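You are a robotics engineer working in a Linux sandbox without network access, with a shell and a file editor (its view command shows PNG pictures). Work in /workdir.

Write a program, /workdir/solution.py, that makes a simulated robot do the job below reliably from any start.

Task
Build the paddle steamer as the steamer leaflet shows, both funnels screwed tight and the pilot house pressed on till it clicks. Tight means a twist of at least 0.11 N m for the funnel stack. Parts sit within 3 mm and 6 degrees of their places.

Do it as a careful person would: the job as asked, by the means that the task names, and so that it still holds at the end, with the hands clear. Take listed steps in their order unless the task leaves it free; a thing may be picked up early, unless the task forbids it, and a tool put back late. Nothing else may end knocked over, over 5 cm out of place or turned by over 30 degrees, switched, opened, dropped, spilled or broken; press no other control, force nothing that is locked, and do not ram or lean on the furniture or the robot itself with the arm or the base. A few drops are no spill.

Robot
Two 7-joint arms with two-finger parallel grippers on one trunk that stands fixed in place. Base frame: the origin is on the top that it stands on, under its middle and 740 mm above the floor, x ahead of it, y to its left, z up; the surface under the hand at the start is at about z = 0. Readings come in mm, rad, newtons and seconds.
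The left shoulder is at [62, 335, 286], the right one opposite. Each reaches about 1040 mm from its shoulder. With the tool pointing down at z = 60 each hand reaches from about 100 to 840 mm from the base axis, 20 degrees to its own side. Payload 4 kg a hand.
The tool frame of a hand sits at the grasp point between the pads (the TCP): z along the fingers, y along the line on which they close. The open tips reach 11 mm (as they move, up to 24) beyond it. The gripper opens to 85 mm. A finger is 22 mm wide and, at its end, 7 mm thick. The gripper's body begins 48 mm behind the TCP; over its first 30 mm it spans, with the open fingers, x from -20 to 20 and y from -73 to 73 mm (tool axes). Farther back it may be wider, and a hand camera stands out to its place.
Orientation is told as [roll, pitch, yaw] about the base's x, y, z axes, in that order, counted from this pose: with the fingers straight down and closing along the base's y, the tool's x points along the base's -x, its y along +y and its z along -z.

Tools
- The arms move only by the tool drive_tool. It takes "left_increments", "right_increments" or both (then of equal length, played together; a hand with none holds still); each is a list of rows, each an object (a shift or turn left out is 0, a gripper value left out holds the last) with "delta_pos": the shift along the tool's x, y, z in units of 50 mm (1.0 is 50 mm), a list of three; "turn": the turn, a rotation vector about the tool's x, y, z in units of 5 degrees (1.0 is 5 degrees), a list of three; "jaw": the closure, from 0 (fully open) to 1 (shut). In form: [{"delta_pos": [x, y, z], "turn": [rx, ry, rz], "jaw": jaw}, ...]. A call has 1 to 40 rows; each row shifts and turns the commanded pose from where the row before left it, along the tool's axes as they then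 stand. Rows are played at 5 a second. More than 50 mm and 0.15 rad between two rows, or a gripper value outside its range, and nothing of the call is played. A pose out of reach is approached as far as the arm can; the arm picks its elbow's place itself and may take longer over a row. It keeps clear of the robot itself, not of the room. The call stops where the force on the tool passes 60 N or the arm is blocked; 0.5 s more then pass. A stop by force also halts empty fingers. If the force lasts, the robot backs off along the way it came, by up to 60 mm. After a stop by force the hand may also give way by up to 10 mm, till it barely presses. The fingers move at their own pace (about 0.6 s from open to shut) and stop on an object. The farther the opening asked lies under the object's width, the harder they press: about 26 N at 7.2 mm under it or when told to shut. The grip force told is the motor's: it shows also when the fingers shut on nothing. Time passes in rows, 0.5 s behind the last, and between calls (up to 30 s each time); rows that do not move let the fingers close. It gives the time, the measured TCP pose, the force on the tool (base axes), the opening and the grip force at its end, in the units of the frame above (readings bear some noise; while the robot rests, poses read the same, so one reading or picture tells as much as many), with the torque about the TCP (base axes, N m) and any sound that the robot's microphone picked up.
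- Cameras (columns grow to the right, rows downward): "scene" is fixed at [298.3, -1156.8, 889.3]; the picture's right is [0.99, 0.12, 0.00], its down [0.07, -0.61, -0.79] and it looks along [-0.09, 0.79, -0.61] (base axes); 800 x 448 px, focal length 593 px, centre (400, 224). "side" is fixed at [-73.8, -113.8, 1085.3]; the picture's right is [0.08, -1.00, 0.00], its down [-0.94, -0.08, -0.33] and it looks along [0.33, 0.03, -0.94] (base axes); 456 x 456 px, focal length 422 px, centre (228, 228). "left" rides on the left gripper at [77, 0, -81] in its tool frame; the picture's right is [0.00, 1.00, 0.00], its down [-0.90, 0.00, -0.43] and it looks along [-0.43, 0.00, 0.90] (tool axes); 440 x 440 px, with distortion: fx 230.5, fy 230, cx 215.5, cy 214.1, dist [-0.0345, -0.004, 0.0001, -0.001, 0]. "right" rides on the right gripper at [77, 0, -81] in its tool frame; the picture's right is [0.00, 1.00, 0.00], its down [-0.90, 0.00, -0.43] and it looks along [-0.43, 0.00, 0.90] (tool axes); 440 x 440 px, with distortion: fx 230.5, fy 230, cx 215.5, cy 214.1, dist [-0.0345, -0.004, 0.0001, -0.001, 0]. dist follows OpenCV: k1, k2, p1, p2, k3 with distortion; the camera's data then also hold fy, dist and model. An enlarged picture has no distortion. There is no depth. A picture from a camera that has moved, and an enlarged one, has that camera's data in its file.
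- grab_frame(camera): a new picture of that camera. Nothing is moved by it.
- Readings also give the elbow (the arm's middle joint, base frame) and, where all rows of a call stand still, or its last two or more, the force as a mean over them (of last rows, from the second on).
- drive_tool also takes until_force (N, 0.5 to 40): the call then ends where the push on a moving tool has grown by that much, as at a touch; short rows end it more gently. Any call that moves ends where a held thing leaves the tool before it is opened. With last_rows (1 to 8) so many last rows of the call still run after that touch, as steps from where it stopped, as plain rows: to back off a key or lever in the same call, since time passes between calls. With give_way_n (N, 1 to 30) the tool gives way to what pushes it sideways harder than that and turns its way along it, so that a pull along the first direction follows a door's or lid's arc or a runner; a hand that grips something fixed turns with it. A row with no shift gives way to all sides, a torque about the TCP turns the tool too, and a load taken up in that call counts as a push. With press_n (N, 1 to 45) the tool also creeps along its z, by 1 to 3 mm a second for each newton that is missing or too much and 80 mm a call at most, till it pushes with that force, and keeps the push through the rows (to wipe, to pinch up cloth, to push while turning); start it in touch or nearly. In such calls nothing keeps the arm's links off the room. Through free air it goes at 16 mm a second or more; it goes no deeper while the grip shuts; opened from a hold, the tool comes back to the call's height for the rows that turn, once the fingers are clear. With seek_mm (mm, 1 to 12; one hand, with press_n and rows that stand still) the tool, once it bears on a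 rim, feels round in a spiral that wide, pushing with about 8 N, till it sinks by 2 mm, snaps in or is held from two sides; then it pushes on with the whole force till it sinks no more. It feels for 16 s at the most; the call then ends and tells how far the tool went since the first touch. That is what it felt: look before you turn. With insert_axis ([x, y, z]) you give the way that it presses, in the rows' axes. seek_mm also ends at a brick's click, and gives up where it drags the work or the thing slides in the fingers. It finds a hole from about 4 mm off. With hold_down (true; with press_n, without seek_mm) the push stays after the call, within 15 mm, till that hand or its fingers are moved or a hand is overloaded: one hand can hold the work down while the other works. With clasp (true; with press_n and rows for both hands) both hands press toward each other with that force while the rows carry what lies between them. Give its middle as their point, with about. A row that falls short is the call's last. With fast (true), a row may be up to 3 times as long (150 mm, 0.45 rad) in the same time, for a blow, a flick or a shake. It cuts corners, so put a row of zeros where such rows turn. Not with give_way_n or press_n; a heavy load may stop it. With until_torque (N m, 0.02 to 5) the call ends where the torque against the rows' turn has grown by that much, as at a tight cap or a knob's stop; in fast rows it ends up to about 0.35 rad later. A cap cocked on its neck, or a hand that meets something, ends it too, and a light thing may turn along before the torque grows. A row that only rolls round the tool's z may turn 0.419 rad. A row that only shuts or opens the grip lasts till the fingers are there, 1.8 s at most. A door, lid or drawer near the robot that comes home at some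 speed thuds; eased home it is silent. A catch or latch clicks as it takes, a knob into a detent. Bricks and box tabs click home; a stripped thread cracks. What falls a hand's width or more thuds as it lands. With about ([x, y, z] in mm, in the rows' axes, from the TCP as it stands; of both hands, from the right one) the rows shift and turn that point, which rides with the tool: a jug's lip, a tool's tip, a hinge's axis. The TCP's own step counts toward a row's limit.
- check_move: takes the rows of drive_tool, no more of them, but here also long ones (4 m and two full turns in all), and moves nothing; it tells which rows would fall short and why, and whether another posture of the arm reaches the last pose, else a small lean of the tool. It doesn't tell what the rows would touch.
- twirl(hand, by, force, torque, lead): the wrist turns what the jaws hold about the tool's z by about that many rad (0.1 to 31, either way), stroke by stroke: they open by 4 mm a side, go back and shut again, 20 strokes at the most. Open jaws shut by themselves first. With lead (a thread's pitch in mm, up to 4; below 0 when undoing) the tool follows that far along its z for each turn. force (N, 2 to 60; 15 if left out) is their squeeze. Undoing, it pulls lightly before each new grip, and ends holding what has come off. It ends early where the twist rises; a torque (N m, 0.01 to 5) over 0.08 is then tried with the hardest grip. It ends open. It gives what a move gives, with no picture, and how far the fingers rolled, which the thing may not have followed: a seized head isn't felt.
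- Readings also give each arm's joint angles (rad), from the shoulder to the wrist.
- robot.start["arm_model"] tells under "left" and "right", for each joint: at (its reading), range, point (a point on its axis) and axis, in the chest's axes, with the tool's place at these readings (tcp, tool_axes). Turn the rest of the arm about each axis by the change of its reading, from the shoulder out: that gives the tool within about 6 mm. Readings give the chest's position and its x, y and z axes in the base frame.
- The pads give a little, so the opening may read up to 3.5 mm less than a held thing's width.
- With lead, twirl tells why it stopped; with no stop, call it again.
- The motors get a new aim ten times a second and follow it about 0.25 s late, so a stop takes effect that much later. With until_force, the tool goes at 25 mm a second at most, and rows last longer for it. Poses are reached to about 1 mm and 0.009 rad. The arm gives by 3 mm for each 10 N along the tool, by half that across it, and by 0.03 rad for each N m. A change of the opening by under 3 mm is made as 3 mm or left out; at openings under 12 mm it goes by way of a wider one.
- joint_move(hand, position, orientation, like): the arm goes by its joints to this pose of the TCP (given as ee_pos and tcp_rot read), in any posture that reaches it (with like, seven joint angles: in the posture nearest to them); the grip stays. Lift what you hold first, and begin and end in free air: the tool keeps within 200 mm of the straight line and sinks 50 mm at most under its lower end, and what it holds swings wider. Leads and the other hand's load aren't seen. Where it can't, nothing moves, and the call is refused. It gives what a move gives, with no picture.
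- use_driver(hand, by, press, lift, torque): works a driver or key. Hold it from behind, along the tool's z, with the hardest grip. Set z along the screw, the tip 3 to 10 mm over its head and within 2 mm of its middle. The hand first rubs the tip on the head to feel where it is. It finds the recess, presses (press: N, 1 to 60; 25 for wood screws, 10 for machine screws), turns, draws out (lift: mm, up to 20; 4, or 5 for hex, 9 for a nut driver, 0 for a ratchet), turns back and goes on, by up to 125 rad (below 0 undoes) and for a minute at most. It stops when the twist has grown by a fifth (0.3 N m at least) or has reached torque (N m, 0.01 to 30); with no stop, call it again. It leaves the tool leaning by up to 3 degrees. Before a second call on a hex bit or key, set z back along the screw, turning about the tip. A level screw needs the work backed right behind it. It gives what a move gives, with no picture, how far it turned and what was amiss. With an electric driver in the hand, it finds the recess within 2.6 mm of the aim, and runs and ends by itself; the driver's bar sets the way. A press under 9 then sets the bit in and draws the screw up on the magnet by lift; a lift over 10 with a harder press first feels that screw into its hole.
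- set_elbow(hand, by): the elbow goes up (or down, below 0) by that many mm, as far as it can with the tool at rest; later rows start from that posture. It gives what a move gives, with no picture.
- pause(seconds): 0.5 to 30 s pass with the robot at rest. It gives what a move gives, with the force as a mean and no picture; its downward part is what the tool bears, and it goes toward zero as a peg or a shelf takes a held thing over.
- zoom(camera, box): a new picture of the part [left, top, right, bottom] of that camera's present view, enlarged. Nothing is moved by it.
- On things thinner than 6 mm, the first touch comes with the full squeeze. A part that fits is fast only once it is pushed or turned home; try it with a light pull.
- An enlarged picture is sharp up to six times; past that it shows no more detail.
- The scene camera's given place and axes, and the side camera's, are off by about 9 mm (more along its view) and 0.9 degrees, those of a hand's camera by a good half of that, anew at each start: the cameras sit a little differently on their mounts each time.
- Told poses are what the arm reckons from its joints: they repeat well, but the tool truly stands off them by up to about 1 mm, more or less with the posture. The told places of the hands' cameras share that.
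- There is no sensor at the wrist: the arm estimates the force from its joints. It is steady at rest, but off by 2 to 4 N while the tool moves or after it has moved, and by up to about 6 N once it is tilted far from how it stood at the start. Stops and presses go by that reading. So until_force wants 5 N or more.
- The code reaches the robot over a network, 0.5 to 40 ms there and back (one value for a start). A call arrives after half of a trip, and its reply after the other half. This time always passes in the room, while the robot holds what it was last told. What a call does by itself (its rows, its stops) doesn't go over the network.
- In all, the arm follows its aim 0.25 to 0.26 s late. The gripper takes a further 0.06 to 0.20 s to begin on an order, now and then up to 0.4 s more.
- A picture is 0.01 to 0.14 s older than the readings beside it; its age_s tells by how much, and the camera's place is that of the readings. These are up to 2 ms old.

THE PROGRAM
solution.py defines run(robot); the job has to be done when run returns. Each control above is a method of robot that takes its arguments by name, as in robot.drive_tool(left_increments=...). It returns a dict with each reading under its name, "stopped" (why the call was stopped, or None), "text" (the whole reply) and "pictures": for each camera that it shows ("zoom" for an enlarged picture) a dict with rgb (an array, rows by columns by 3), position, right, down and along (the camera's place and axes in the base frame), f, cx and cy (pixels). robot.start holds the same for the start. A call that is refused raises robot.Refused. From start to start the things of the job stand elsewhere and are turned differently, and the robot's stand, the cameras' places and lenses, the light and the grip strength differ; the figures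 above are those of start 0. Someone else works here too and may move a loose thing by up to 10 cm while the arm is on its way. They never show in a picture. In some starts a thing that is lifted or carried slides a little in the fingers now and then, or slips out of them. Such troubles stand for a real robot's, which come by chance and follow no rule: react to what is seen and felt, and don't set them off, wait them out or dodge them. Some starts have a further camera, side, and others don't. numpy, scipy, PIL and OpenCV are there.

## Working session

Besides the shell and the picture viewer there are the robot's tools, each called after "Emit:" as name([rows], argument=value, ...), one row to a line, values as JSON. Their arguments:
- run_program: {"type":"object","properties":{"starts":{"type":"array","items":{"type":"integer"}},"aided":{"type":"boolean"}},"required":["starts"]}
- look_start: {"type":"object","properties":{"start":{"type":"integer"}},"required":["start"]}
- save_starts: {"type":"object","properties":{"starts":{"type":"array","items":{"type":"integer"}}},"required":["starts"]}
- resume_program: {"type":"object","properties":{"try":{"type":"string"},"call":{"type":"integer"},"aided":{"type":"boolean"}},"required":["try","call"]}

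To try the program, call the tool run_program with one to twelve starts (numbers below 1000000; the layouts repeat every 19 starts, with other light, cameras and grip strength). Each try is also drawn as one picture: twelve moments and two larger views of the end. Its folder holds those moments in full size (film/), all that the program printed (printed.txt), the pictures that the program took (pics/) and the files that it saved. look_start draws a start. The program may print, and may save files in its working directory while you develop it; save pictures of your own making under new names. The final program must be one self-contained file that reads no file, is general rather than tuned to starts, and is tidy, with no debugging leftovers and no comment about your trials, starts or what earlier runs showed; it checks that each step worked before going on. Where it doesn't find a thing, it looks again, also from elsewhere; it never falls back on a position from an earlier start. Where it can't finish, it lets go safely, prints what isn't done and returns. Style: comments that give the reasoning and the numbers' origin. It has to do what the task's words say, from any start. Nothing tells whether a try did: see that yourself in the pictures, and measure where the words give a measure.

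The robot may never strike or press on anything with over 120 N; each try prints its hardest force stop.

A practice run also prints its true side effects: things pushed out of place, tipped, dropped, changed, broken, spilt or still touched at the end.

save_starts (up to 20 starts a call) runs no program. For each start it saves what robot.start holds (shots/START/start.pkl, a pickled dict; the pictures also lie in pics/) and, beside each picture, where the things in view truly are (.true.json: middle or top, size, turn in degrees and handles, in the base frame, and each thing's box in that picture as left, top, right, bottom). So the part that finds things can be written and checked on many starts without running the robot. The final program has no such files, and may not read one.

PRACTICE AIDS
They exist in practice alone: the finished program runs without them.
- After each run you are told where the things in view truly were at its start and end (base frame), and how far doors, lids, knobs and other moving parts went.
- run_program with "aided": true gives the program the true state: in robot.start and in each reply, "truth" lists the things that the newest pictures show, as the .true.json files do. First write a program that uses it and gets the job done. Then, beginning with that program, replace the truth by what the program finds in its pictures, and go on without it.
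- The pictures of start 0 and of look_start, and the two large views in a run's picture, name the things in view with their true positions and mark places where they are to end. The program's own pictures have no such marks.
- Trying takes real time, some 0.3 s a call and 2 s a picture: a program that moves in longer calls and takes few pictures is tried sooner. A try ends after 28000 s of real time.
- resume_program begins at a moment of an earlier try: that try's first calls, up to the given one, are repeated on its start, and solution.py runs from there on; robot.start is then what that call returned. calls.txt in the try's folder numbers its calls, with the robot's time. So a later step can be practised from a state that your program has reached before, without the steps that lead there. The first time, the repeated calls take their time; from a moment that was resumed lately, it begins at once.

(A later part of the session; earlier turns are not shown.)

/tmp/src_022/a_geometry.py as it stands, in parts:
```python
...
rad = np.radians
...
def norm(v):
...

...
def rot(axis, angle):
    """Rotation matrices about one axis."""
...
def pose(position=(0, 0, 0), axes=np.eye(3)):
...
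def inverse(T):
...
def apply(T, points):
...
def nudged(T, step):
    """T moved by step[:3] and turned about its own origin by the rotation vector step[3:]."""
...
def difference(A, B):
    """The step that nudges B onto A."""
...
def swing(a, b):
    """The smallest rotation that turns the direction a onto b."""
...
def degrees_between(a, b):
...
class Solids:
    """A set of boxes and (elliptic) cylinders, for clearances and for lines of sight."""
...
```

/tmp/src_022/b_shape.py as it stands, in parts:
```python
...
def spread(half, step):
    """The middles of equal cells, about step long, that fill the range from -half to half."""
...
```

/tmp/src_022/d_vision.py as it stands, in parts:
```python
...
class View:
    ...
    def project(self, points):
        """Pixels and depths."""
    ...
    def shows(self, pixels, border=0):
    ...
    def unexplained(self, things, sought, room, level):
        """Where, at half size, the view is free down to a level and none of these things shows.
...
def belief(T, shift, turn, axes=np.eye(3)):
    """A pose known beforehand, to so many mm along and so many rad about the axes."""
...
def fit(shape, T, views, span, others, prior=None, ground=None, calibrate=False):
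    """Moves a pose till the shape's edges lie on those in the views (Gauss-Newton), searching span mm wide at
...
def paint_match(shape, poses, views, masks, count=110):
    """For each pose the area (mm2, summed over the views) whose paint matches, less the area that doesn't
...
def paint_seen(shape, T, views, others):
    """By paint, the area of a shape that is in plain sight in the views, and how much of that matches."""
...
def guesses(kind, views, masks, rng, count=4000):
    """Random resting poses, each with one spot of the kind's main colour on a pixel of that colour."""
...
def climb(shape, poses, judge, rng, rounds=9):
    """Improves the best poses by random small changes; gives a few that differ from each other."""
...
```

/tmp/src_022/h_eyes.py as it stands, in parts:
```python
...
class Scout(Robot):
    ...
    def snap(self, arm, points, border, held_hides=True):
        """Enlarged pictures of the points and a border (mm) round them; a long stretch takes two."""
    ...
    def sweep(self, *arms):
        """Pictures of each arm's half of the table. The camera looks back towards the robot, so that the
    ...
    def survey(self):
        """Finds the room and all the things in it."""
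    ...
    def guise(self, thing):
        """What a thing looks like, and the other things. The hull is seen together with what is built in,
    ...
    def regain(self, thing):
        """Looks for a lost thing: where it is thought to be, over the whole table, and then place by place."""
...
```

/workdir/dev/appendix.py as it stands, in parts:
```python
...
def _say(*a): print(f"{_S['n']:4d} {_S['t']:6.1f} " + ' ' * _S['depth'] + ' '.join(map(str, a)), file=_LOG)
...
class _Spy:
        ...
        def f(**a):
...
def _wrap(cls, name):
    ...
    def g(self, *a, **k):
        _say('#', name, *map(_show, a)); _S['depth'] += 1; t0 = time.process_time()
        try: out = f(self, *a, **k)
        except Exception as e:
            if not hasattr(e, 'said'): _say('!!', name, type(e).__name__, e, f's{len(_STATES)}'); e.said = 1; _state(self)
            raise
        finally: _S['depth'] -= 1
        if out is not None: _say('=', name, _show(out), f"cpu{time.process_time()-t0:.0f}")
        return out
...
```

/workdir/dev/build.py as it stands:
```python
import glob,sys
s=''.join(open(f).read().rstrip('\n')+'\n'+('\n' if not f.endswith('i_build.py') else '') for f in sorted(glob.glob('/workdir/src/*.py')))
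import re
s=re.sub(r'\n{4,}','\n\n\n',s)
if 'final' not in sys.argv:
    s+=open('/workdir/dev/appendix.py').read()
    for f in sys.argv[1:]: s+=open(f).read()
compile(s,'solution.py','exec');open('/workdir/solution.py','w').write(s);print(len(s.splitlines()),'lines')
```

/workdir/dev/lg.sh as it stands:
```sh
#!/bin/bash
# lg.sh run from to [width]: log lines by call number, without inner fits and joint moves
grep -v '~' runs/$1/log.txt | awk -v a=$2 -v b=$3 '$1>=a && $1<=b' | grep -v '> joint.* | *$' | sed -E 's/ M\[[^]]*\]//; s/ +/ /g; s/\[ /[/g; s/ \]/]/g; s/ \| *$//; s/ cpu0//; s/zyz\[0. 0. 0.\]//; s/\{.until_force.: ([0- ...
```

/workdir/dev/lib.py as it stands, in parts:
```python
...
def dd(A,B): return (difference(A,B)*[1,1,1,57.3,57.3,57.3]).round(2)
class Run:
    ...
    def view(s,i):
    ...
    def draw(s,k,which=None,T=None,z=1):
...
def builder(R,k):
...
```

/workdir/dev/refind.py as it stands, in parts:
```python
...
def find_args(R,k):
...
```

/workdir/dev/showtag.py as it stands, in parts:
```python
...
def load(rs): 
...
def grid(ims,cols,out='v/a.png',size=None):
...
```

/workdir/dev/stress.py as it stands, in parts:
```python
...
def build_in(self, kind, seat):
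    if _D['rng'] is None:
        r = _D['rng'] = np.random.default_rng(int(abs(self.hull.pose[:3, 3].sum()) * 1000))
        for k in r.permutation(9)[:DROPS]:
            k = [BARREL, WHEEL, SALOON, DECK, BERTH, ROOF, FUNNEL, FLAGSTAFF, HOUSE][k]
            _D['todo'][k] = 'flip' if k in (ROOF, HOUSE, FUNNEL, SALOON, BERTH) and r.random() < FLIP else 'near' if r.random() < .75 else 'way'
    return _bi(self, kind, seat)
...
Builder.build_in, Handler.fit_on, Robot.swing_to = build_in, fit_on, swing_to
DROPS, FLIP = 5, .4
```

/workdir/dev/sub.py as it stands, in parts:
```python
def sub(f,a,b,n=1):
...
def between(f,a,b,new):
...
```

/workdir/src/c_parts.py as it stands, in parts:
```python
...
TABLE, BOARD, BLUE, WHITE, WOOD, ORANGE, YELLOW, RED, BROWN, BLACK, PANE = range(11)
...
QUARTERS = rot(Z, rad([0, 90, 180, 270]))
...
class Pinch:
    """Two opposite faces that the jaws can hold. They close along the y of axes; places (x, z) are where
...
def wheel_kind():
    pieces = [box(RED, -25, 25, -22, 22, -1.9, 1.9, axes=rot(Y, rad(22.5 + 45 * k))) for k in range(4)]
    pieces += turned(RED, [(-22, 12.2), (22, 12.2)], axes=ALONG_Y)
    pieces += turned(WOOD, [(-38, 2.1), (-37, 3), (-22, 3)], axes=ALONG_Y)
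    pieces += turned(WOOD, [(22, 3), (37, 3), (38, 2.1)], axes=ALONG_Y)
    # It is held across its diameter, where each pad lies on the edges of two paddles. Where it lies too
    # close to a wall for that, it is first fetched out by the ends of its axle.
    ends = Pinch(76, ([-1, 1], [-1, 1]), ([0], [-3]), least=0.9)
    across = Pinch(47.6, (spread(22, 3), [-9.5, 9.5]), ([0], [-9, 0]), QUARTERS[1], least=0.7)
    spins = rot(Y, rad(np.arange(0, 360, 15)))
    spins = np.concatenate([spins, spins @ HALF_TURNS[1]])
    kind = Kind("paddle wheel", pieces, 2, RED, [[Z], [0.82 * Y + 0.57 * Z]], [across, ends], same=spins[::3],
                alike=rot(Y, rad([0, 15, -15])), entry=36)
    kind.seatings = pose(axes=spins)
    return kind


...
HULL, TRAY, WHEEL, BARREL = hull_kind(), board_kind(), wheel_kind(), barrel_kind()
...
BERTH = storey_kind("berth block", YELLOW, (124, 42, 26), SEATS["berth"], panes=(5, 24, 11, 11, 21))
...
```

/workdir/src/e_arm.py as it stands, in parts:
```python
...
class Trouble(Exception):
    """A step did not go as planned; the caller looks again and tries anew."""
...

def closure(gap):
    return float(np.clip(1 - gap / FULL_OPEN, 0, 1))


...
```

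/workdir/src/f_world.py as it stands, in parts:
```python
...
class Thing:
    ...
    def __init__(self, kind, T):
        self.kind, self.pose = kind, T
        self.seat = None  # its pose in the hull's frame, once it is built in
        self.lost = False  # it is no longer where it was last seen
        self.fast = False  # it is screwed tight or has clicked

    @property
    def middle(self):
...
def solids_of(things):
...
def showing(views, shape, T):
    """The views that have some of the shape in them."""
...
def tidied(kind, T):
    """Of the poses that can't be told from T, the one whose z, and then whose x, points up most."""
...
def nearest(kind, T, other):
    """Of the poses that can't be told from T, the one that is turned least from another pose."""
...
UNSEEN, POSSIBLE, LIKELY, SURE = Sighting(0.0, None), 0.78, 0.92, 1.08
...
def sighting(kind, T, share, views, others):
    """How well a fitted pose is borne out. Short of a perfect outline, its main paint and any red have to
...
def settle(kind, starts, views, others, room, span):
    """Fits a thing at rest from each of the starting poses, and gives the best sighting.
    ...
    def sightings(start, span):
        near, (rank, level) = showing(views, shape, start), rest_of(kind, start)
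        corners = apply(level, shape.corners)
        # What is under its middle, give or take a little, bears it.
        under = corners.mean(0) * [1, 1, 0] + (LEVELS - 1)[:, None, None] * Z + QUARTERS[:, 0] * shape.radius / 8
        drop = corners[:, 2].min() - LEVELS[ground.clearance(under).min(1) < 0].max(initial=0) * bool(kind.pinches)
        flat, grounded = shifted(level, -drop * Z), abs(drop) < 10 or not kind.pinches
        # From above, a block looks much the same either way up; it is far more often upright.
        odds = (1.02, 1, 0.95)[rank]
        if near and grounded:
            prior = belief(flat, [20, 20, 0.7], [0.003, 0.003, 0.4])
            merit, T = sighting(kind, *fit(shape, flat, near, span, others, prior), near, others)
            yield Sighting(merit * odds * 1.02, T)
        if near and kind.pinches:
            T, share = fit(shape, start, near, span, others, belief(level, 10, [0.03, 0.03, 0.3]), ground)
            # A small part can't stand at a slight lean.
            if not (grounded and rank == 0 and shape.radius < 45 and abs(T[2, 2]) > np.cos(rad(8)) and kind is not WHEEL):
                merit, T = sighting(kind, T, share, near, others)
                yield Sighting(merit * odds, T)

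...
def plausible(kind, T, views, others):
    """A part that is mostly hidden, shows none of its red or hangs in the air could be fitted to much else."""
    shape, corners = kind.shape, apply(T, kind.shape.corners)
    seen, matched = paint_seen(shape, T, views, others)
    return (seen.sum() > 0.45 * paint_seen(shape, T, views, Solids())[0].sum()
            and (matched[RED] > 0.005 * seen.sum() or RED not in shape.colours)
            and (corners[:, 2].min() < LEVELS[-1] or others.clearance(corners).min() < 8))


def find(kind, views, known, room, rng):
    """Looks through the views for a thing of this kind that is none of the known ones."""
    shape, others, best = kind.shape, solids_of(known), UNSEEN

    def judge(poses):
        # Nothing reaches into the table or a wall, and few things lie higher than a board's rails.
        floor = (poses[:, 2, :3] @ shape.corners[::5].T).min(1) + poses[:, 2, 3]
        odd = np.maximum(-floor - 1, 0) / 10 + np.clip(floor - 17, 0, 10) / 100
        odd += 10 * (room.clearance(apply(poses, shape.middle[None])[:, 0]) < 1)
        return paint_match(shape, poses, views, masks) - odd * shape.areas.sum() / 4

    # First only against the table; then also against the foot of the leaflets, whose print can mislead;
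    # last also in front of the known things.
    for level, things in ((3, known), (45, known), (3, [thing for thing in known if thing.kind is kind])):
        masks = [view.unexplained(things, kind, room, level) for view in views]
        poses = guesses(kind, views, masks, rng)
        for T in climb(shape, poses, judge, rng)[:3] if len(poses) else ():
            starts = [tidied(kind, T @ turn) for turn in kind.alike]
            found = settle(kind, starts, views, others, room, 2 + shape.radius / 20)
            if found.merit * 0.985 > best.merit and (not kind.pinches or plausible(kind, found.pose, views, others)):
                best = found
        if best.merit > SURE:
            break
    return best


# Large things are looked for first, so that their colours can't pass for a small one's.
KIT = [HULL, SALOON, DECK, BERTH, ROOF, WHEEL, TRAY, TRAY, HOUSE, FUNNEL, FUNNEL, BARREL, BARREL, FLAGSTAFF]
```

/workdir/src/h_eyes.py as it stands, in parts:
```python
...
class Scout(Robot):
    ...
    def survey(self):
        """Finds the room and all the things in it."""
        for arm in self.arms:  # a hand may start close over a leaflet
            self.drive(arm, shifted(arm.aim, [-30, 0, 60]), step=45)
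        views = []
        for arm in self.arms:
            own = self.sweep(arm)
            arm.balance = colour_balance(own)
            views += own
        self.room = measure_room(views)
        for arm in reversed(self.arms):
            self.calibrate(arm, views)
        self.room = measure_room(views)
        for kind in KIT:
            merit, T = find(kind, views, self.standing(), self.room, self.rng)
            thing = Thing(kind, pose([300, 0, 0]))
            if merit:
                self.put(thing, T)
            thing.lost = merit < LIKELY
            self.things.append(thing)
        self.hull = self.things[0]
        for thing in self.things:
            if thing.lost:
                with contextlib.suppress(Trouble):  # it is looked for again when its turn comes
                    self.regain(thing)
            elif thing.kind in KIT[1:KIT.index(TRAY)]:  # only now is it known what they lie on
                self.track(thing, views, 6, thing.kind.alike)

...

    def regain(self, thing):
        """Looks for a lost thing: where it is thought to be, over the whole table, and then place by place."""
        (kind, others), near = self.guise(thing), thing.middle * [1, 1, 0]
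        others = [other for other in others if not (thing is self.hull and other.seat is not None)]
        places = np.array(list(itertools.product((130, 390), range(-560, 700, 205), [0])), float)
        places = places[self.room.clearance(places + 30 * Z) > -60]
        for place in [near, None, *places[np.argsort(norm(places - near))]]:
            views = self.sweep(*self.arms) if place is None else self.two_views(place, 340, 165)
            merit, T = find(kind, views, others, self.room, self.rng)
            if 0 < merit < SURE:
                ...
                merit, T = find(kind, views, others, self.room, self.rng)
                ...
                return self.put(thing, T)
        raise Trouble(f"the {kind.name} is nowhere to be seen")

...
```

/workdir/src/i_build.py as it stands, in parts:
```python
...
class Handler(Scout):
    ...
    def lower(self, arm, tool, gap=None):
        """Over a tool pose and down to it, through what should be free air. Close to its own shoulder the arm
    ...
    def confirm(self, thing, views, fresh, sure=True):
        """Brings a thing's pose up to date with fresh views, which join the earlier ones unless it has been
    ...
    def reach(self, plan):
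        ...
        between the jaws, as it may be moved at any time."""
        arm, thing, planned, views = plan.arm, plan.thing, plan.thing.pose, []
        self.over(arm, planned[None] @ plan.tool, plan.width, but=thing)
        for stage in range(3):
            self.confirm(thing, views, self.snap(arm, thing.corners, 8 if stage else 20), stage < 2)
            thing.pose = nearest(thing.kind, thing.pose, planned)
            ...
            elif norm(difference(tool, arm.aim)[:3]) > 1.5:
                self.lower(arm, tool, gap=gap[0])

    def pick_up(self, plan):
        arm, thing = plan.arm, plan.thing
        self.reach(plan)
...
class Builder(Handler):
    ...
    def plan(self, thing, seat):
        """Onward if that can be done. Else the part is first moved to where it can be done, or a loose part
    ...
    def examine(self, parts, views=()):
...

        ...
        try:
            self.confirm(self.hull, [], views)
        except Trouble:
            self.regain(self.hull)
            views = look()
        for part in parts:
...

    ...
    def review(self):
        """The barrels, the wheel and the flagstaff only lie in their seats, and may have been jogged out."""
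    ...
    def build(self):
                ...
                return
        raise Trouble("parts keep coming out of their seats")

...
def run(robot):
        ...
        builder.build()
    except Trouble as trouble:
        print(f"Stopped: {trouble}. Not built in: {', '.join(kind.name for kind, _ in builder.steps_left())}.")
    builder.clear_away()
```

View /workdir/v/a.png

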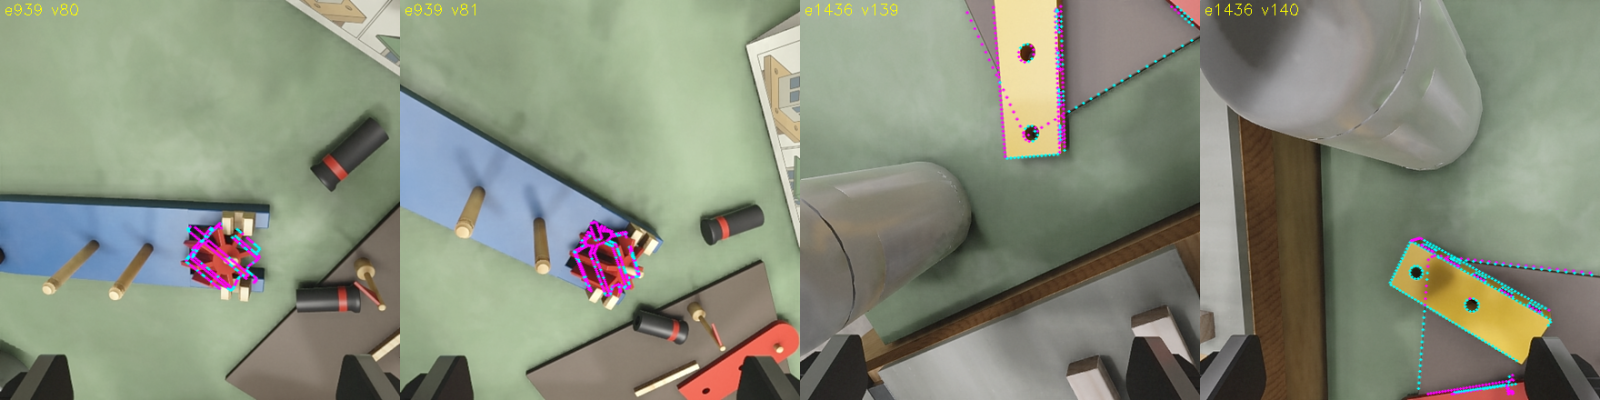

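```bash
cd /workdir; export OMP_NUM_THREADS=1 OPENBLAS_NUM_THREADS=1; cat dev/sub.py; python3 - <<'EOF'
import sys; sys.path.insert(0,'dev')
from sub import *
sub('f','''        if near and kind.pinches:
            T, share = fit(shape, start, near, span, others, belief(level, 10, [0.03, 0.03, 0.3]), ground)
''','''        leans = norm(difference(start, level)[3:]) > 0.06  # one view can't undo a wrong belief that it is level
        for guess in (level, start)[:1 + leans] if near and kind.pinches else ():
            T, share = fit(shape, start, near, span, others, belief(guess, 10, [0.03, 0.03, 0.3]), ground)
''')
sub('f','''    shape, corners = kind.shape, apply(T, kind.shape.corners)
    seen, matched = paint_seen(shape, T, views, others)
    return (seen.sum() > 0.45 * paint_seen(shape, T, views, Solids())[0].sum()
''','''    shape, corners = kind.shape, apply(T, kind.shape.corners)
    seen, matched = paint_seen(shape, T, views, others)
    return (seen.sum() > 0.45 * paint_seen(shape, T, views, Solids())[0].sum()
            and max(view.shows(view.project(corners)[0]).mean() for view in views) > 0.4
''')
sub('c','''    across = Pinch(47.6, (spread(22, 3), [-9.5, 9.5]), ([0], [-9, 0]), QUARTERS[1], least=0.7)
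    spins = rot(Y, rad(np.arange(0, 360, 15)))
''','''    spins = rot(Y, rad(np.arange(0, 360, 15)))
    across = [Pinch(47.6, (spread(22, 3), [-9.5, 9.5]), ([0], [-9, 0]), spins[3 * k] @ QUARTERS[1], 0.7, lying=k > 0)
              for k in range(4)]
''')
sub('c','''[[Z], [0.82 * Y + 0.57 * Z]], [across, ends], same=spins[::3],''','''[[Z], [0.82 * Y + 0.57 * Z], [Y]], [*across, ends], same=spins[::3],''')
EOF
python3 dev/refind.py 024_start112 981 1018 024_start113 1436; sed -n '/^class View/,/^def paint_match/p' src/d_vision.py
```

```text
def sub(f,a,b,n=1):
    f=f if '/' in f else __import__('glob').glob(f'/workdir/src/{f}_*.py')[0]
    s=open(f).read()
    assert s.count(a)>=1,(f,a)
    assert n==0 or s.count(a)==n,(f,a,s.count(a))
    open(f,'w').write(s.replace(a,b))
def between(f,a,b,new):
    "replace from the start of a up to (not including) b; b=None: to the end"
    f=f if '/' in f else __import__('glob').glob(f'/workdir/src/{f}_*.py')[0]
    s=open(f).read()
    assert s.count(a)==1,(f,a,s.count(a))
    i=s.index(a);j=len(s) if b is None else s.index(b,i+1)
    open(f,'w').write(s[:i]+new+s[j:])
981 paddle wheel was None now None 17s
1018 paddle wheel was None now None 40s
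1436 paddle wheel was [ 302. -262.   50.] now None 3s
class View:
    """An enlarged picture from a hand's camera. screen: the robot, and whatever it holds."""

    def __init__(self, arm, picture, screen):
        self.arm, self.tool = arm, arm.tool
        axes = Rotation.from_matrix(np.c_[picture["right"], picture["down"], picture["along"]]).as_matrix()
        self.told = pose(picture["position"], axes)
        self.focal, self.centre = picture["f"], np.array([picture["cx"], picture["cy"]]) - 0.5
        self.rgb = picture["rgb"]
        self.size = np.array(self.rgb.shape[1::-1])
        self.screen = screen
        self.slip = np.zeros(6)  # how far the tool stands off its told pose; set by a fit

    @property
    def camera(self):
        return nudged(self.tool, self.slip) @ inverse(self.tool) @ self.told @ nudged(np.eye(4), self.arm.camera_error)

    def smooth(self):
        return cv2.GaussianBlur(self.rgb.astype(np.float32), (0, 0), 0.8)

    def paints(self):
        """At half size. Burnt-out white is kept white."""
        return paint_shares(np.minimum(self.smooth[::2, ::2] * self.arm.balance, 255 * self.arm.balance.min()))

    def project(self, points):
        """Pixels and depths."""
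        p = apply(inverse(self.camera), points)
        return p[..., :2] / np.maximum(p[..., 2:], 1) * self.focal + self.centre, p[..., 2]

    def shows(self, pixels, border=0):
        return ((pixels > border) & (pixels < self.size - 1 - border)).all(-1)

    def cells(self, pixels):
        """Rows and columns in the half-size maps."""
        cells = np.clip(pixels / 2 + 0.5, 0, (self.size - 1) // 2).astype(int)
        return cells[..., 1], cells[..., 0]

    def on_level(self, pixels, height):
        """Where the rays through the pixels reach a height."""
        camera = self.camera
        rays = (pixels - self.centre) / self.focal @ camera[:3, :2].T + camera[:3, 2]
        return camera[:3, 3] + rays * ((height - camera[2, 3]) / np.minimum(rays[..., 2], -0.1))[..., None]

    def unexplained(self, things, sought, room, level):
        """Where, at half size, the view is free down to a level and none of these things shows.
        A board's face is background to a part."""
        grid = np.stack(np.meshgrid(*[np.arange(2.5, size, 6) for size in self.size]), -1)
        covered = (self.screen + room).hide(self.camera[:3, 3], self.on_level(grid, level))
        covered = cv2.dilate(covered.astype(np.uint8), np.ones((3, 3), np.uint8))
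        covered = cv2.resize(covered, self.paints.shape[1::-1], interpolation=cv2.INTER_NEAREST)
        for thing in things:
            for colour, corners in thing.kind.shape.outlines:
                pixels, depths = self.project(apply(thing.pose, corners))
                if (colour != BOARD or sought is TRAY) and depths.min() > 20:
                    cv2.fillConvexPoly(covered, cv2.convexHull(np.round(pixels * 2).astype(np.int32)), 1, shift=2)
        return cv2.dilate(covered, np.ones((3, 3), np.uint8)) == 0

    def edges(self, shape, T, span, others):
        """Looks up to span mm to either side of the shape's predicted edges for steps in colour."""
        camera = self.camera
        eye = camera[:3, 3]
        points, tangents, outward, colours = shape.contour(apply(inverse(T), eye[None])[0])
        points, tangents = apply(T, points), tangents @ T[:3, :3].T
        pixels, depths = self.project(points)
        along, scale = self.project(points + 0.1 * tangents)[0] - pixels, depths / self.focal
        keep = (depths > 30) & self.shows(pixels, 6) & (norm(along) * scale > 0.03)
        keep[keep] = ~(others + self.screen).near(eye, points[keep]).hide(eye, points[keep])
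        if keep.sum() < 5:
            return None
        points, pixels, along, scale = points[keep], pixels[keep], unit(along[keep]), scale[keep]
        across = along[:, ::-1] * [1, -1]
        directions = np.c_[across, -(across * (pixels - self.centre)).sum(1) / self.focal] @ camera[:3, :3].T
        reach = int(max(3, span / np.median(scale)))
        steps = np.arange(-reach - 3, reach + 4)
        places = pixels[:, None] + steps[:, None] * across[:, None]
        profile = sum(cv2.remap(self.smooth, (places + k * along[:, None]).astype(np.float32), None, cv2.INTER_LINEAR,
                                borderMode=cv2.BORDER_REPLICATE) for k in (-2, 0, 2)) @ OPPONENT.T / 3
        slope = norm(profile[:, 3:-1] - profile[:, 1:-3])
        peaks = (slope[:, 1:-1] >= slope[:, 2:]) & (slope[:, 1:-1] > slope[:, :-2])
        # An edge of the outline is trusted more if the part's own paint ends there.
        paint = self.paints[(*self.cells(places), colours[keep, None])]
        side = np.sign((outward[keep] @ T[:3, :3].T * directions).sum(1))
        trust, steps = np.maximum((paint[:, :-6] - paint[:, 6:]) * side[:, None], 0), steps[3:-3]
        nearness = np.exp(-0.5 * (steps / (0.6 * reach)) ** 2)
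        best = (np.minimum(slope[:, 1:-1], 25) * peaks * nearness * (0.5 + trust)).argmax(1)
        rows = np.arange(len(points))
        before, peak, after = (slope[rows, best + k] for k in range(3))
        offsets = steps[best] + 0.5 * (before - after) / np.minimum(before - 2 * peak + after, -1e-6)
        # The grain makes steps of up to 2 levels; soft shadows make more where it is brighter.
        found, light = peaks[rows, best], profile[:, reach:reach + 7, 0].max(1)
        weights = np.clip((peak - 2 - light / 70) / (3 + light / 20), 0, 1) * found
        weights *= 0.3 + trust[rows, best] if span > 1.5 else 1
        return Edges(points, directions, offsets * scale * found, weights, scale, side, light)


def belief(T, shift, turn, axes=np.eye(3)):
    """A pose known beforehand, to so many mm along and so many rad about the axes."""
    rows = np.kron(np.eye(2), axes.T) / np.r_[shift * np.ones(3), turn * np.ones(3)][:, None]
    return T, rows.T @ rows


def fit(shape, T, views, span, others, prior=None, ground=None, calibrate=False):
    """Moves a pose till the shape's edges lie on those in the views (Gauss-Newton), searching span mm wide at
    first and less as it settles. Told tool poses are off by about 0.4 mm (1.5 between the arms), so all but the
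    last may give by that much: the result is then in step with the hand as it stands. With ground, it is to
    touch those solids; with calibrate, the camera's mount is fitted too.
    Gives the pose and the share of the predicted edges that were found within about a pixel or 0.4 mm;
    those missing in deep shadow count for little."""
    if not views:
        return T, 0.0
    arm = views[-1].arm
    slack = {id(view.tool): [0.4, 0.0007] if view.arm is arm else [1.5, 0.002] for view in reversed(views)}
    stations, loose = list(slack), np.repeat(list(slack.values()), 3)
    slips, share = np.zeros((len(stations), 6)), 0.0
    loose[:6] *= 1 if calibrate else 1e-3
    stiffness = 1 / np.r_[[30] * 3, [0.5] * 3, np.repeat([5, 0.01], 3) * (1 if calibrate else 1e-5), loose] ** 2
    for _ in range(40):
        normal = np.diag(stiffness)
        pull = -stiffness * np.r_[np.zeros(6), arm.camera_error * calibrate, slips.ravel()]
        if prior:
            normal[:6, :6] += prior[1]
            pull[:6] += prior[1] @ difference(prior[0], T)
        corners = apply(T, shape.corners)
        hits, moves, floor = [], [], corners[:, 2].min()
        if ground:
            gaps = ground.clearance(corners[::3], reach=25)
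            row, gap = np.r_[Z, np.cross(corners[::3][gaps.argmin()] - T[:3, 3], Z)], gaps.min()
            row = row / np.hypot(1, max(gap, 0) / 4)  # it may lie on something unknown, but never in something
            normal[:6, :6] += np.outer(row, row)
            pull[:6] -= row * gap * row[2]
        for view in views:
            station = stations.index(id(view.tool))
            view.slip = slips[station]
            found, camera = view.edges(shape, T, span, others), view.camera
            view.slip = np.zeros(6)
            if found is None:
                continue
            points, directions, offsets, weights, scale, side, light = found
            hit = np.clip(1.5 - np.abs(offsets) / np.maximum(scale, 0.4), 0, 1) * (weights > 0.2)
            hits.append([hit.sum(), np.maximum(hit, np.clip(light / 20 - 0.5, 0.25, 1)).sum()])
            rows = np.zeros((len(points), len(pull)))
            rows[:, :6] = np.c_[directions, np.cross(points - T[:3, 3], directions)]
            rows[:, 6:12] = -np.c_[directions @ camera[:3, :3], np.cross(points - camera[:3, 3], directions) @ camera[:3, :3]]
            rows[:, 12 + 6 * station:][:, :6] = -np.c_[directions, np.cross(points - view.tool[:3, 3], directions)]
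            # Neighbouring points err alike, so a view counts as 24 points at most. Edges at a thing's foot
            # count less, as they run into its shadow.
            width = np.maximum(span / 3, 0.5 * scale)
            weights = weights / (1 + (offsets / width) ** 2) / (0.1 ** 2 + (0.4 * scale) ** 2)
            weights *= min(1, 24 / len(points)) * np.where((points[:, 2] < floor + 1.5) & (floor < 20), 0.3, 1)
            moves.append(rows)
            # Blur and glare make a whole outline look a little too large or small, which must not pass for
            # a change of distance: as much of the offsets as such a swelling explains is taken out.
            give = weights * side / (weights @ side ** 2 + 1 / (0.08 ** 2 + (0.25 * scale.mean()) ** 2))
            weighted = (rows - np.outer(side, give @ rows)).T * weights
            normal += weighted @ rows
            pull += weighted @ offsets
        if not hits:
            return T, 0.0
        step = np.linalg.solve(normal, pull).reshape(-1, 6)
        T, slips, share = nudged(T, step[0]), slips + step[2:], np.divide(*np.sum(hits, 0))
        arm.camera_error = arm.camera_error + step[1] * calibrate
        moved = np.abs(np.concatenate(moves) @ step.ravel()).mean()
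        if span < 1 and moved < 0.02:
            break
        if span >= 1 and moved < span / 25:
            span *= 0.6
    return T, share


def paint_match(shape, poses, views, masks, count=110):
```

```bash
cd /workdir; export OMP_NUM_THREADS=1 OPENBLAS_NUM_THREADS=1; cat > /tmp/w.py <<'EOF'
import sys; sys.path.insert(0,'/workdir/dev')
from lib import *
from refind import find_args
R=Run('024_start112'); kind,views,known,room=find_args(R,981); others=solids_of(known); rng=np.random.default_rng(0)
res=[]; t=time.time()
for k in range(40):
    T=pose([331,-151,38],Rotation.from_rotvec(rng.normal(0,.25,3)).as_matrix()@rot(Z,rng.uniform(0,7))@swing(Y,Z))
    T2,sh=fit(kind.shape,T,views,4,others,belief(T,10,.3),room+others)
    res.append((sh,T2))
print(time.time()-t)
res.sort(key=lambda r:-r[0])
for sh,T in res[:6]: print(round(sh,2),T[:3,3],T[:3,1],sighting(kind,T,sh,views,others).merit,plausible(kind,T,views,others))
T=res[0][1]; pickle.dump(T,open('/tmp/wt.pkl','wb'))
masks=[v.unexplained([],kind,room,3) for v in views]
def judge(poses): return paint_match(kind.shape,poses,views,masks)
print('true',judge(T[None]))
P=climb(kind.shape,guesses(kind,views,masks,rng),judge,rng)
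for p,s in zip(P,judge(P)): print(p[:3,3],p[:3,1],s)
grid(R.draw(939,T=T,z=2),2,size=600)
EOF
python3 /tmp/w.py
```

```text
9.429628849029541
0.76 [ 331.11 -150.74   37.95] [ 0.53 -0.26  0.81] 1.2147766400321889 True
0.75 [ 331.19 -150.56   38.39] [ 0.53 -0.26  0.81] 1.206308095900317 True
0.75 [ 331.2  -150.56   38.4 ] [ 0.53 -0.26  0.81] 1.205803637244687 True
0.46 [ 331.84 -147.14   45.69] [ 0.44 -0.11  0.89] 0.8679818305211129 True
0.4 [ 333.46 -143.68   53.17] [ 0.4  -0.04  0.92] 0.7900523578718419 True
0.37 [ 335.95 -149.36   49.89] [0.12 0.47 0.87] 0.0 True
true [6331.39]
[ 332.17 -157.31   31.17] [0.95 0.32 0.02] 7512.208036674561
[ 325.16 -158.03   26.62] [ 0.99 -0.12 -0.04] 7417.23844135993
[ 325.33 -153.93   31.87] [-0.38 -0.91  0.14] 7231.570780659902
[ 329.68 -154.42   29.02] [-0.74 -0.67 -0.04] 7177.226920805038
[ 329.07 -156.24   26.01] [-0.6   0.79  0.11] 7166.153541774325
```

```bash
cd /workdir; export OMP_NUM_THREADS=1 OPENBLAS_NUM_THREADS=1; git status 2>/dev/null | head -2; grep -n "leans = \|> 0.4$" src/f_world.py; grep -n "across = " src/c_parts.py; cat > /tmp/w2.py <<'EOF'
import sys; sys.path.insert(0,'/workdir/dev')
from lib import *
from refind import find_args
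R=Run('024_start112'); kind,views,known,room=find_args(R,981); others=solids_of(known); shape=kind.shape
TT=pickle.load(open('/tmp/wt.pkl','rb')); span=float(sys.argv[1]); rng=np.random.default_rng(1); t=time.time(); res=[]
for k in range(150):
    T=pose([330,-156,30]+rng.normal(0,3,3),Rotation.random(random_state=rng).as_matrix())
    T2,sh=fit(shape,T,views,span,others,belief(T,10,.5),room+others if len(sys.argv)>2 else None)
    res.append((round(sh,2),round(norm(T2[:3,3]-TT[:3,3])),round(min(degrees_between(T2[:3,1],TT[:3,1]),degrees_between(-T2[:3,1],TT[:3,1])))))
res.sort(reverse=True); print(sys.argv[1:],f'{time.time()-t:.0f}s',' '.join(f'{a}/{b}/{c}' for a,b,c in res[:14]))
EOF
(python3 /tmp/w2.py 5; python3 /tmp/w2.py 5 g) & (python3 /tmp/w2.py 10; python3 /tmp/w2.py 10 g); wait
```

```text
159:        leans = norm(difference(start, level)[3:]) > 0.06  # one view can't undo a wrong belief that it is level
180:            and max(view.shows(view.project(corners)[0]).mean() for view in views) > 0.4
116:    across = [Pinch(47.6, (spread(22, 3), [-9.5, 9.5]), ([0], [-9, 0]), spins[3 * k] @ QUARTERS[1], 0.7, lying=k > 0)
['5'] 21s 0.76/0/0 0.76/0/0 0.76/0/0 0.76/0/0 0.76/0/0 0.76/0/0 0.76/0/0 0.76/0/0 0.76/0/0 0.65/1/0 0.62/7/1 0.39/12/38 0.39/6/20 0.37/7/24
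['10'] 22s 0.76/0/0 0.76/0/0 0.76/0/0 0.76/0/0 0.76/0/0 0.76/0/0 0.76/0/0 0.76/0/0 0.76/0/0 0.76/0/0 0.43/6/17 0.4/10/34 0.4/9/34 0.39/5/43
['10', 'g'] 41s 0.76/0/0 0.76/0/0 0.76/0/0 0.76/0/0 0.76/0/0 0.76/0/0 0.76/0/0 0.76/0/0 0.76/0/0 0.75/0/0 0.37/11/49 0.36/13/39 0.35/3/35 0.35/3/35
['5', 'g'] 42s 0.76/0/0 0.76/0/0 0.76/0/0 0.76/0/0 0.76/0/0 0.76/0/0 0.76/0/0 0.76/0/0 0.36/7/80 0.36/2/36 0.35/12/53 0.35/2/44 0.34/15/45 0.34/14/34
```

```bash
cd /workdir; export OMP_NUM_THREADS=1 OPENBLAS_NUM_THREADS=1; grep -n "unexplained" src/* dev/*.py | cut -c1-120; python3 - <<'EOF'
import sys; sys.path.insert(0,'dev')
from sub import *
sub('d','''    def unexplained(self, things, sought, room, level):
        """Where, at half size, the view is free down to a level and none of these things shows.
        A board's face is background to a part."""''','''    def unexplained(self, things, colours, room, level):
        """Where, at half size, the view is free down to a level, and no piece of these things and colours shows."""''')
sub('d','''if (colour != BOARD or sought is TRAY) and depths.min() > 20:''','''if colour in colours and depths.min() > 20:''')
between('f','''    # First only against the table; then also''','''# Large things are looked for first''','''    # First only against the table and the boards; then also against the foot of the leaflets, whose print can
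    # mislead; then also in front of known things of another colour; last in front of any.
    paints, twins = {*range(PANE), kind.colour} - {BOARD} | {kind.colour}, [thing for thing in known if thing.kind is kind]
    for stage, hidden in enumerate([(known, paints, room, 3), (known, paints, room, 45),
                                    (known, {kind.colour}, room, 3), (twins, paints, room, 3)]):
        masks = [view.unexplained(*hidden) for view in views]
        poses = guesses(kind, views, masks, rng)
        poses = list(climb(shape, poses, judge, rng)[:3]) if len(poses) else []
        if stage == 2 and best.merit < LIKELY and kind.pinches and poses:
            poses.append(tumbled(shape, poses[0], views, others, rng))
        for T in poses:
            starts = [tidied(kind, T @ turn) for turn in kind.alike]
            found = settle(kind, starts, views, others, room, 2 + shape.radius / 20)
            if found.merit * 0.985 > best.merit and (not kind.pinches or plausible(kind, found.pose, views, others)):
                best = found
        if best.merit > SURE:
            break
    return best


''')
sub('f','''{*range(PANE), kind.colour} - {BOARD} | {kind.colour}''','''{kind.colour, *range(BLUE, PANE)}''')
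sub('f','''def find(kind, views, known, room, rng):''','''def tumbled(shape, T, views, others, rng):
    """A part that is propped on others may lie any way up, and its paint tells little more than where it is.
    So it is fitted from random turns about that place; about one in fifteen of them leads to the true pose."""
    middle, near = pose(shape.middle), showing(views, shape, T)
    starts = nudged(T @ middle, rng.normal(0, [3, 3, 3, 2, 2, 2], (60, 6))) @ inverse(middle)
    return max((fit(shape, start, near, 7, others, belief(start, 10, 0.5)) for start in starts), key=lambda f: f[1])[0]


def find(kind, views, known, room, rng):''')
EOF
python3 dev/refind.py 024_start112 981 1018 1065 & python3 dev/refind.py 024_start113 1248 1289 1349 1436; wait
```

```text
src/d_vision.py:93:    def unexplained(self, things, sought, room, level):
src/f_world.py:199:        masks = [view.unexplained(things, kind, room, level) for view in views]
1248 paddle wheel was None now None 0s
981 paddle wheel was None now [ 331. -151.   38.] tilt54 merit 1.21 29s
1289 paddle wheel was None now None 74s
1349 paddle wheel was [ 286. -221.   52.] now [ 284. -216.   52.] tilt4 merit 0.87 4s
1436 paddle wheel was [ 302. -262.   50.] now None 3s
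1018 paddle wheel was None now [ 331. -150.   40.] tilt54 merit 1.24 76s
1065 paddle wheel was None now [ 331. -151.   38.] tilt54 merit 1.25 29s
```

```bash
cd /workdir; export OMP_NUM_THREADS=1 OPENBLAS_NUM_THREADS=1; python3 dev/t6.py 024_start112 0 WHEEL 981 & python3 dev/t6.py 024_start108 0 BARREL; wait; dev/lg.sh 024_start108 96 110 200 | grep -v ' fit ' | head -20; cat dev/why.py
```

```text
barr r c14.4 w22 t31>60 r0 d230 | barr r c7.0 w22 t0 2s
padd l c11.5 w48 t29 0s
 101 193.7 e875 find BARREL None
 105 202.5 e930 find BARREL [-72.8 287.3 11.7] [-72.8 287.3 11.7] zyz[76.2 88.8 165.] merit=1.17
 105 202.5 # offset BARREL@[-73. 287. 12.] [106. 16. 33.5] 
 105 202.5 = offset 416.08 -23.10 88.83 1.03
 105 202.5 # offset BARREL@[-73. 287. 12.] [106. 16. 33.5] 
 105 202.5 = offset 416.08 -23.10 88.83 1.03
 105 202.5 # plan BARREL@[-73. 287. 12.] [106. 16. 33.5] 
 105 202.5 = plan plan BARREL right cost 14.4 w22.4 tip[-3. -0. 2.8] tilt120 [140. 200. 15.] zyz[-73.7 180. 180.]
 105 202.5 # pick_up plan BARREL right cost 14.4 w22.4 tip[-3. -0. 2.8] tilt120 [140. 200. 15.] zyz[-73.7 180. 180.]
 105 202.5 # reach plan BARREL right cost 14.4 w22.4 tip[-3. -0. 2.8] tilt120 [140. 200. 15.] zyz[-73.7 180. 180.]
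 107 212.6 !! reach NoWay the right arm can't get there s0
 107 212.6 # regain BARREL@[-73. 287. 12.]
# why.py run state KIND: where the planner's candidates die
import sys; sys.path.insert(0,'/workdir/dev')
from lib import *
R=Run(sys.argv[1]); b=builder(R,int(sys.argv[2])); kind=KS[sys.argv[3]]
th=[t for t in b.things if t.kind is kind and t.seat is None][int(sys.argv[4]) if len(sys.argv)>4 else 0]; th.lost=False
for t in b.things:
    if t.seat is None: print(t.kind.name,t.middle.round(1),'tilt',degrees_between(t.pose[:3,2],Z).round(1),'yaw',np.degrees(np.arctan2(t.pose[1,0],t.pose[0,0])).round(),'LOST'*bool(t.lost),end='; ')
print()
th.pose=tidied(kind,th.pose)
tools,widths,costs=grips(kind,rest_of(kind,th.pose)[0]>0); picks=th.pose@tools
keep=(tilt(picks)<62)&(np.abs(picks[:,2,1])<.45); picks,widths=picks[keep],widths[keep]
for a in b.arms:
    sol=b.solids(a,th); high=risen(picks,hand_balls(FULL_OPEN),b.top+30)
    q,c=a.postures(np.stack([high,nudged(picks,difference(high,picks)/2),picks],1),sol)
    hc=a.hand_clearance(high,hand_balls(40),sol)>8
    room=np.zeros(len(picks))
    for w in np.unique(widths): room[widths==w]=np.minimum(room_round(picks[widths==w],w,sol+a.column),room_round(picks[widths==w],w+4,sol+a.column))
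    ok=np.isfinite(c)
    print(a.name,len(picks),'posture',ok.sum(),'high',hc.sum(),'room',(room>1.5).sum(),'best room',room.max().round(1),'posture&high',(ok&hc).sum(),'best room then',room[ok&hc].max(initial=-99).round(1),'all',(ok&hc&(room>1.5)).sum(), 'tilts',np.unique(tilt(picks[ok&hc&(room>1.5)]).round(-1)))
```

```bash
cd /workdir; export OMP_NUM_THREADS=1 OPENBLAS_NUM_THREADS=1; cat > /tmp/w3.py <<'EOF'
import sys; sys.path.insert(0,'/workdir/dev')
from lib import *
R=Run('024_start115'); b=builder(R,0)
T0=R.E[1807]['out']; e=R.E[1757]; others=Solids(*e['others'])
seen=set()
for k,e in enumerate(R.E):
    if k>=1756 and e.get('kind')=='BERTH' and len(e['views'])==1 and e['span']==6 and e['views'][0] not in seen and len(seen)<9:
        seen.add(e['views'][0])
        s=settle(BERTH,T0@BERTH.alike,[R.view(e['views'][0])],others,b.room,6)
        print(k,e['views'],round(s.merit,2),dd(nearest(BERTH,s.pose,T0),T0))
EOF
python3 /tmp/w3.py
```

```text
1756 [182] 1.33 [ 1.46 -1.44  0.69 -0.27 -0.85 -0.01]
1764 [183] 1.38 [ 2.2  -1.31  1.    0.22 -1.38  0.03]
1777 [186] 1.43 [ 0.99 -1.41  0.98  0.06  0.57  0.1 ]
1808 [189] 1.33 [ 1.74 -1.32  0.68 -0.23 -0.91  0.  ]
1816 [190] 1.39 [ 2.1  -1.28  1.03  0.13 -1.36  0.05]
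1833 [193] 1.31 [ 1.71 -1.69  0.78 -0.24 -1.01 -0.02]
1866 [196] 1.34 [ 1.57 -1.58  0.55 -0.28 -0.76  0.01]
1874 [197] 1.33 [ 1.71 -1.25  0.76 -0.21 -1.17  0.01]
1882 [198] 1.41 [ 1.13 -1.12  1.05 -0.02  0.36  0.1 ]
```

```bash
cd /workdir; python3 - <<'EOF'
import sys; sys.path.insert(0,'dev')
from sub import *
sub('f','''        self.fast = False  # it is screwed tight or has clicked
''','''        self.fast = False  # it is screwed tight or has clicked
        self.views = []  # those taken on the way to it, since it was last touched or lost
''')
sub('i','''        arm, thing, planned, views = plan.arm, plan.thing, plan.thing.pose, []
''','''        arm, thing, planned = plan.arm, plan.thing, plan.thing.pose
''')
sub('i','''self.confirm(thing, views, self.snap(arm, thing.corners, 8 if stage else 20), stage < 2)''','''self.confirm(thing, thing.views, self.snap(arm, thing.corners, 8 if stage else 20), stage < 2)''')
sub('i','''                self.lower(arm, tool, gap=gap[0])

''','''                self.lower(arm, tool, gap=gap[0])
        thing.views = []

''')
sub('e','''def closure(gap):''','''class Hopeless(Exception):
    """Trying again is of no use."""


def closure(gap):''')
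sub('h','''    def regain(self, thing):''','''    def regain(self, thing, rounds=3):''')
sub('h','''        (kind, others), near = self.guise(thing), thing.middle * [1, 1, 0]
''','''        (kind, others), near, thing.views = self.guise(thing), thing.middle * [1, 1, 0], []
''')
sub('h','''*places[np.argsort(norm(places - near))]]:''','''*places[np.argsort(norm(places - near))]] * rounds:''')
sub('h','''raise Trouble(f"the {kind.name} is nowhere to be seen")''','''raise Hopeless(f"the {kind.name} is nowhere to be seen")''')
sub('h','''                with contextlib.suppress(Trouble):  # it is looked for again when its turn comes
                    self.regain(thing)''','''                with contextlib.suppress(Trouble, Hopeless):  # it is looked for again when its turn comes
                    self.regain(thing, 1)''')
sub('i','''            except Trouble:
                misses += 1
        raise Trouble(f"the {kind.name} could not be built in")''','''            except (Trouble, ValueError):  # the latter from a fit that had too little to go on
                misses += 1
        raise Hopeless(f"the {kind.name} could not be built in")''')
sub('i','''raise Trouble("parts keep coming out of their seats")''','''raise Hopeless("parts keep coming out of their seats")''')
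sub('i','''    except Trouble as trouble:
''','''    except Exception as trouble:  # whatever the cause, the hands are still to let go and move clear
''')
sub('dev/stress.py','''r.permutation(9)[:DROPS]''','''r.permutation([1, 2, 3, 4, 5, 7, 8])[:DROPS]''')
sub('dev/stress.py','''DROPS, FLIP = 5, .4''','''DROPS, FLIP = 4, .3''')
sub('dev/appendix.py','''if not hasattr(e, 'said'): _say('!!', name, type(e).__name__, e, f's{len(_STATES)}');''','''if not hasattr(e, 'said'): _say('!!', name, type(e).__name__, e, f's{len(_STATES)}', '' if isinstance(e, (Trouble, Hopeless)) else traceback.format_exc());''')
EOF
sed -n '/def review/,$p' src/i_build.py
```

```text
    def review(self):
        """The barrels, the wheel and the flagstaff only lie in their seats, and may have been jogged out."""
        for kinds in ((WHEEL,), (BARREL, FLAGSTAFF)):
            if parts := [thing for thing in self.things if thing.kind in kinds and thing.seat is not None]:
                self.examine(parts)
            for part in parts:
                if not self.in_place(part, part.seat):
                    part.seat = None

    def build(self):
        """Always takes the first step that is still open. The steamer is looked over at the end, and
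        whenever a part may have fallen on it."""
        for _ in range(len(STEPS) + 6):
            if self.build_in(*self.steps_left()[0]) or not self.steps_left():
                self.review()
            if not self.steps_left():
                return
        raise Hopeless("parts keep coming out of their seats")

    def clear_away(self):
        """Puts down what a hand still holds, and takes both hands out of the way."""
        for arm in self.arms:
            for _ in range(3):
                with contextlib.suppress(Trouble):
                    if arm.held:
                        self.set_down(arm)
                    self.park(arm)


def run(robot):
    builder = Builder(robot)
    try:
        builder.survey()
        builder.build()
    except Exception as trouble:  # whatever the cause, the hands are still to let go and move clear
        print(f"Stopped: {trouble}. Not built in: {', '.join(kind.name for kind, _ in builder.steps_left())}.")
    builder.clear_away()
```

```bash
cd /workdir; python3 - <<'EOF'
import sys; sys.path.insert(0,'dev')
from sub import *
sub('e','''def closure(gap):''','''def persist(action):
    """Gives an action three tries."""
    for _ in range(2):
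        with contextlib.suppress(Trouble):
            return action()
    return action()


def closure(gap):''')
sub('i','''                self.review()
''','''                persist(self.review)
''')
sub('i','''        builder.survey()
''','''        persist(builder.survey)
''')
sub('h','''        views = []
        for arm in self.arms:
            own = self.sweep(arm)''','''        views, self.things = [], []
        for arm in self.arms:
            own = self.sweep(arm)''')
EOF
python3 dev/build.py dev/stress.py; rm -rf /tmp/src_025; cp -r src /tmp/src_025
```

```text
2379 lines
```

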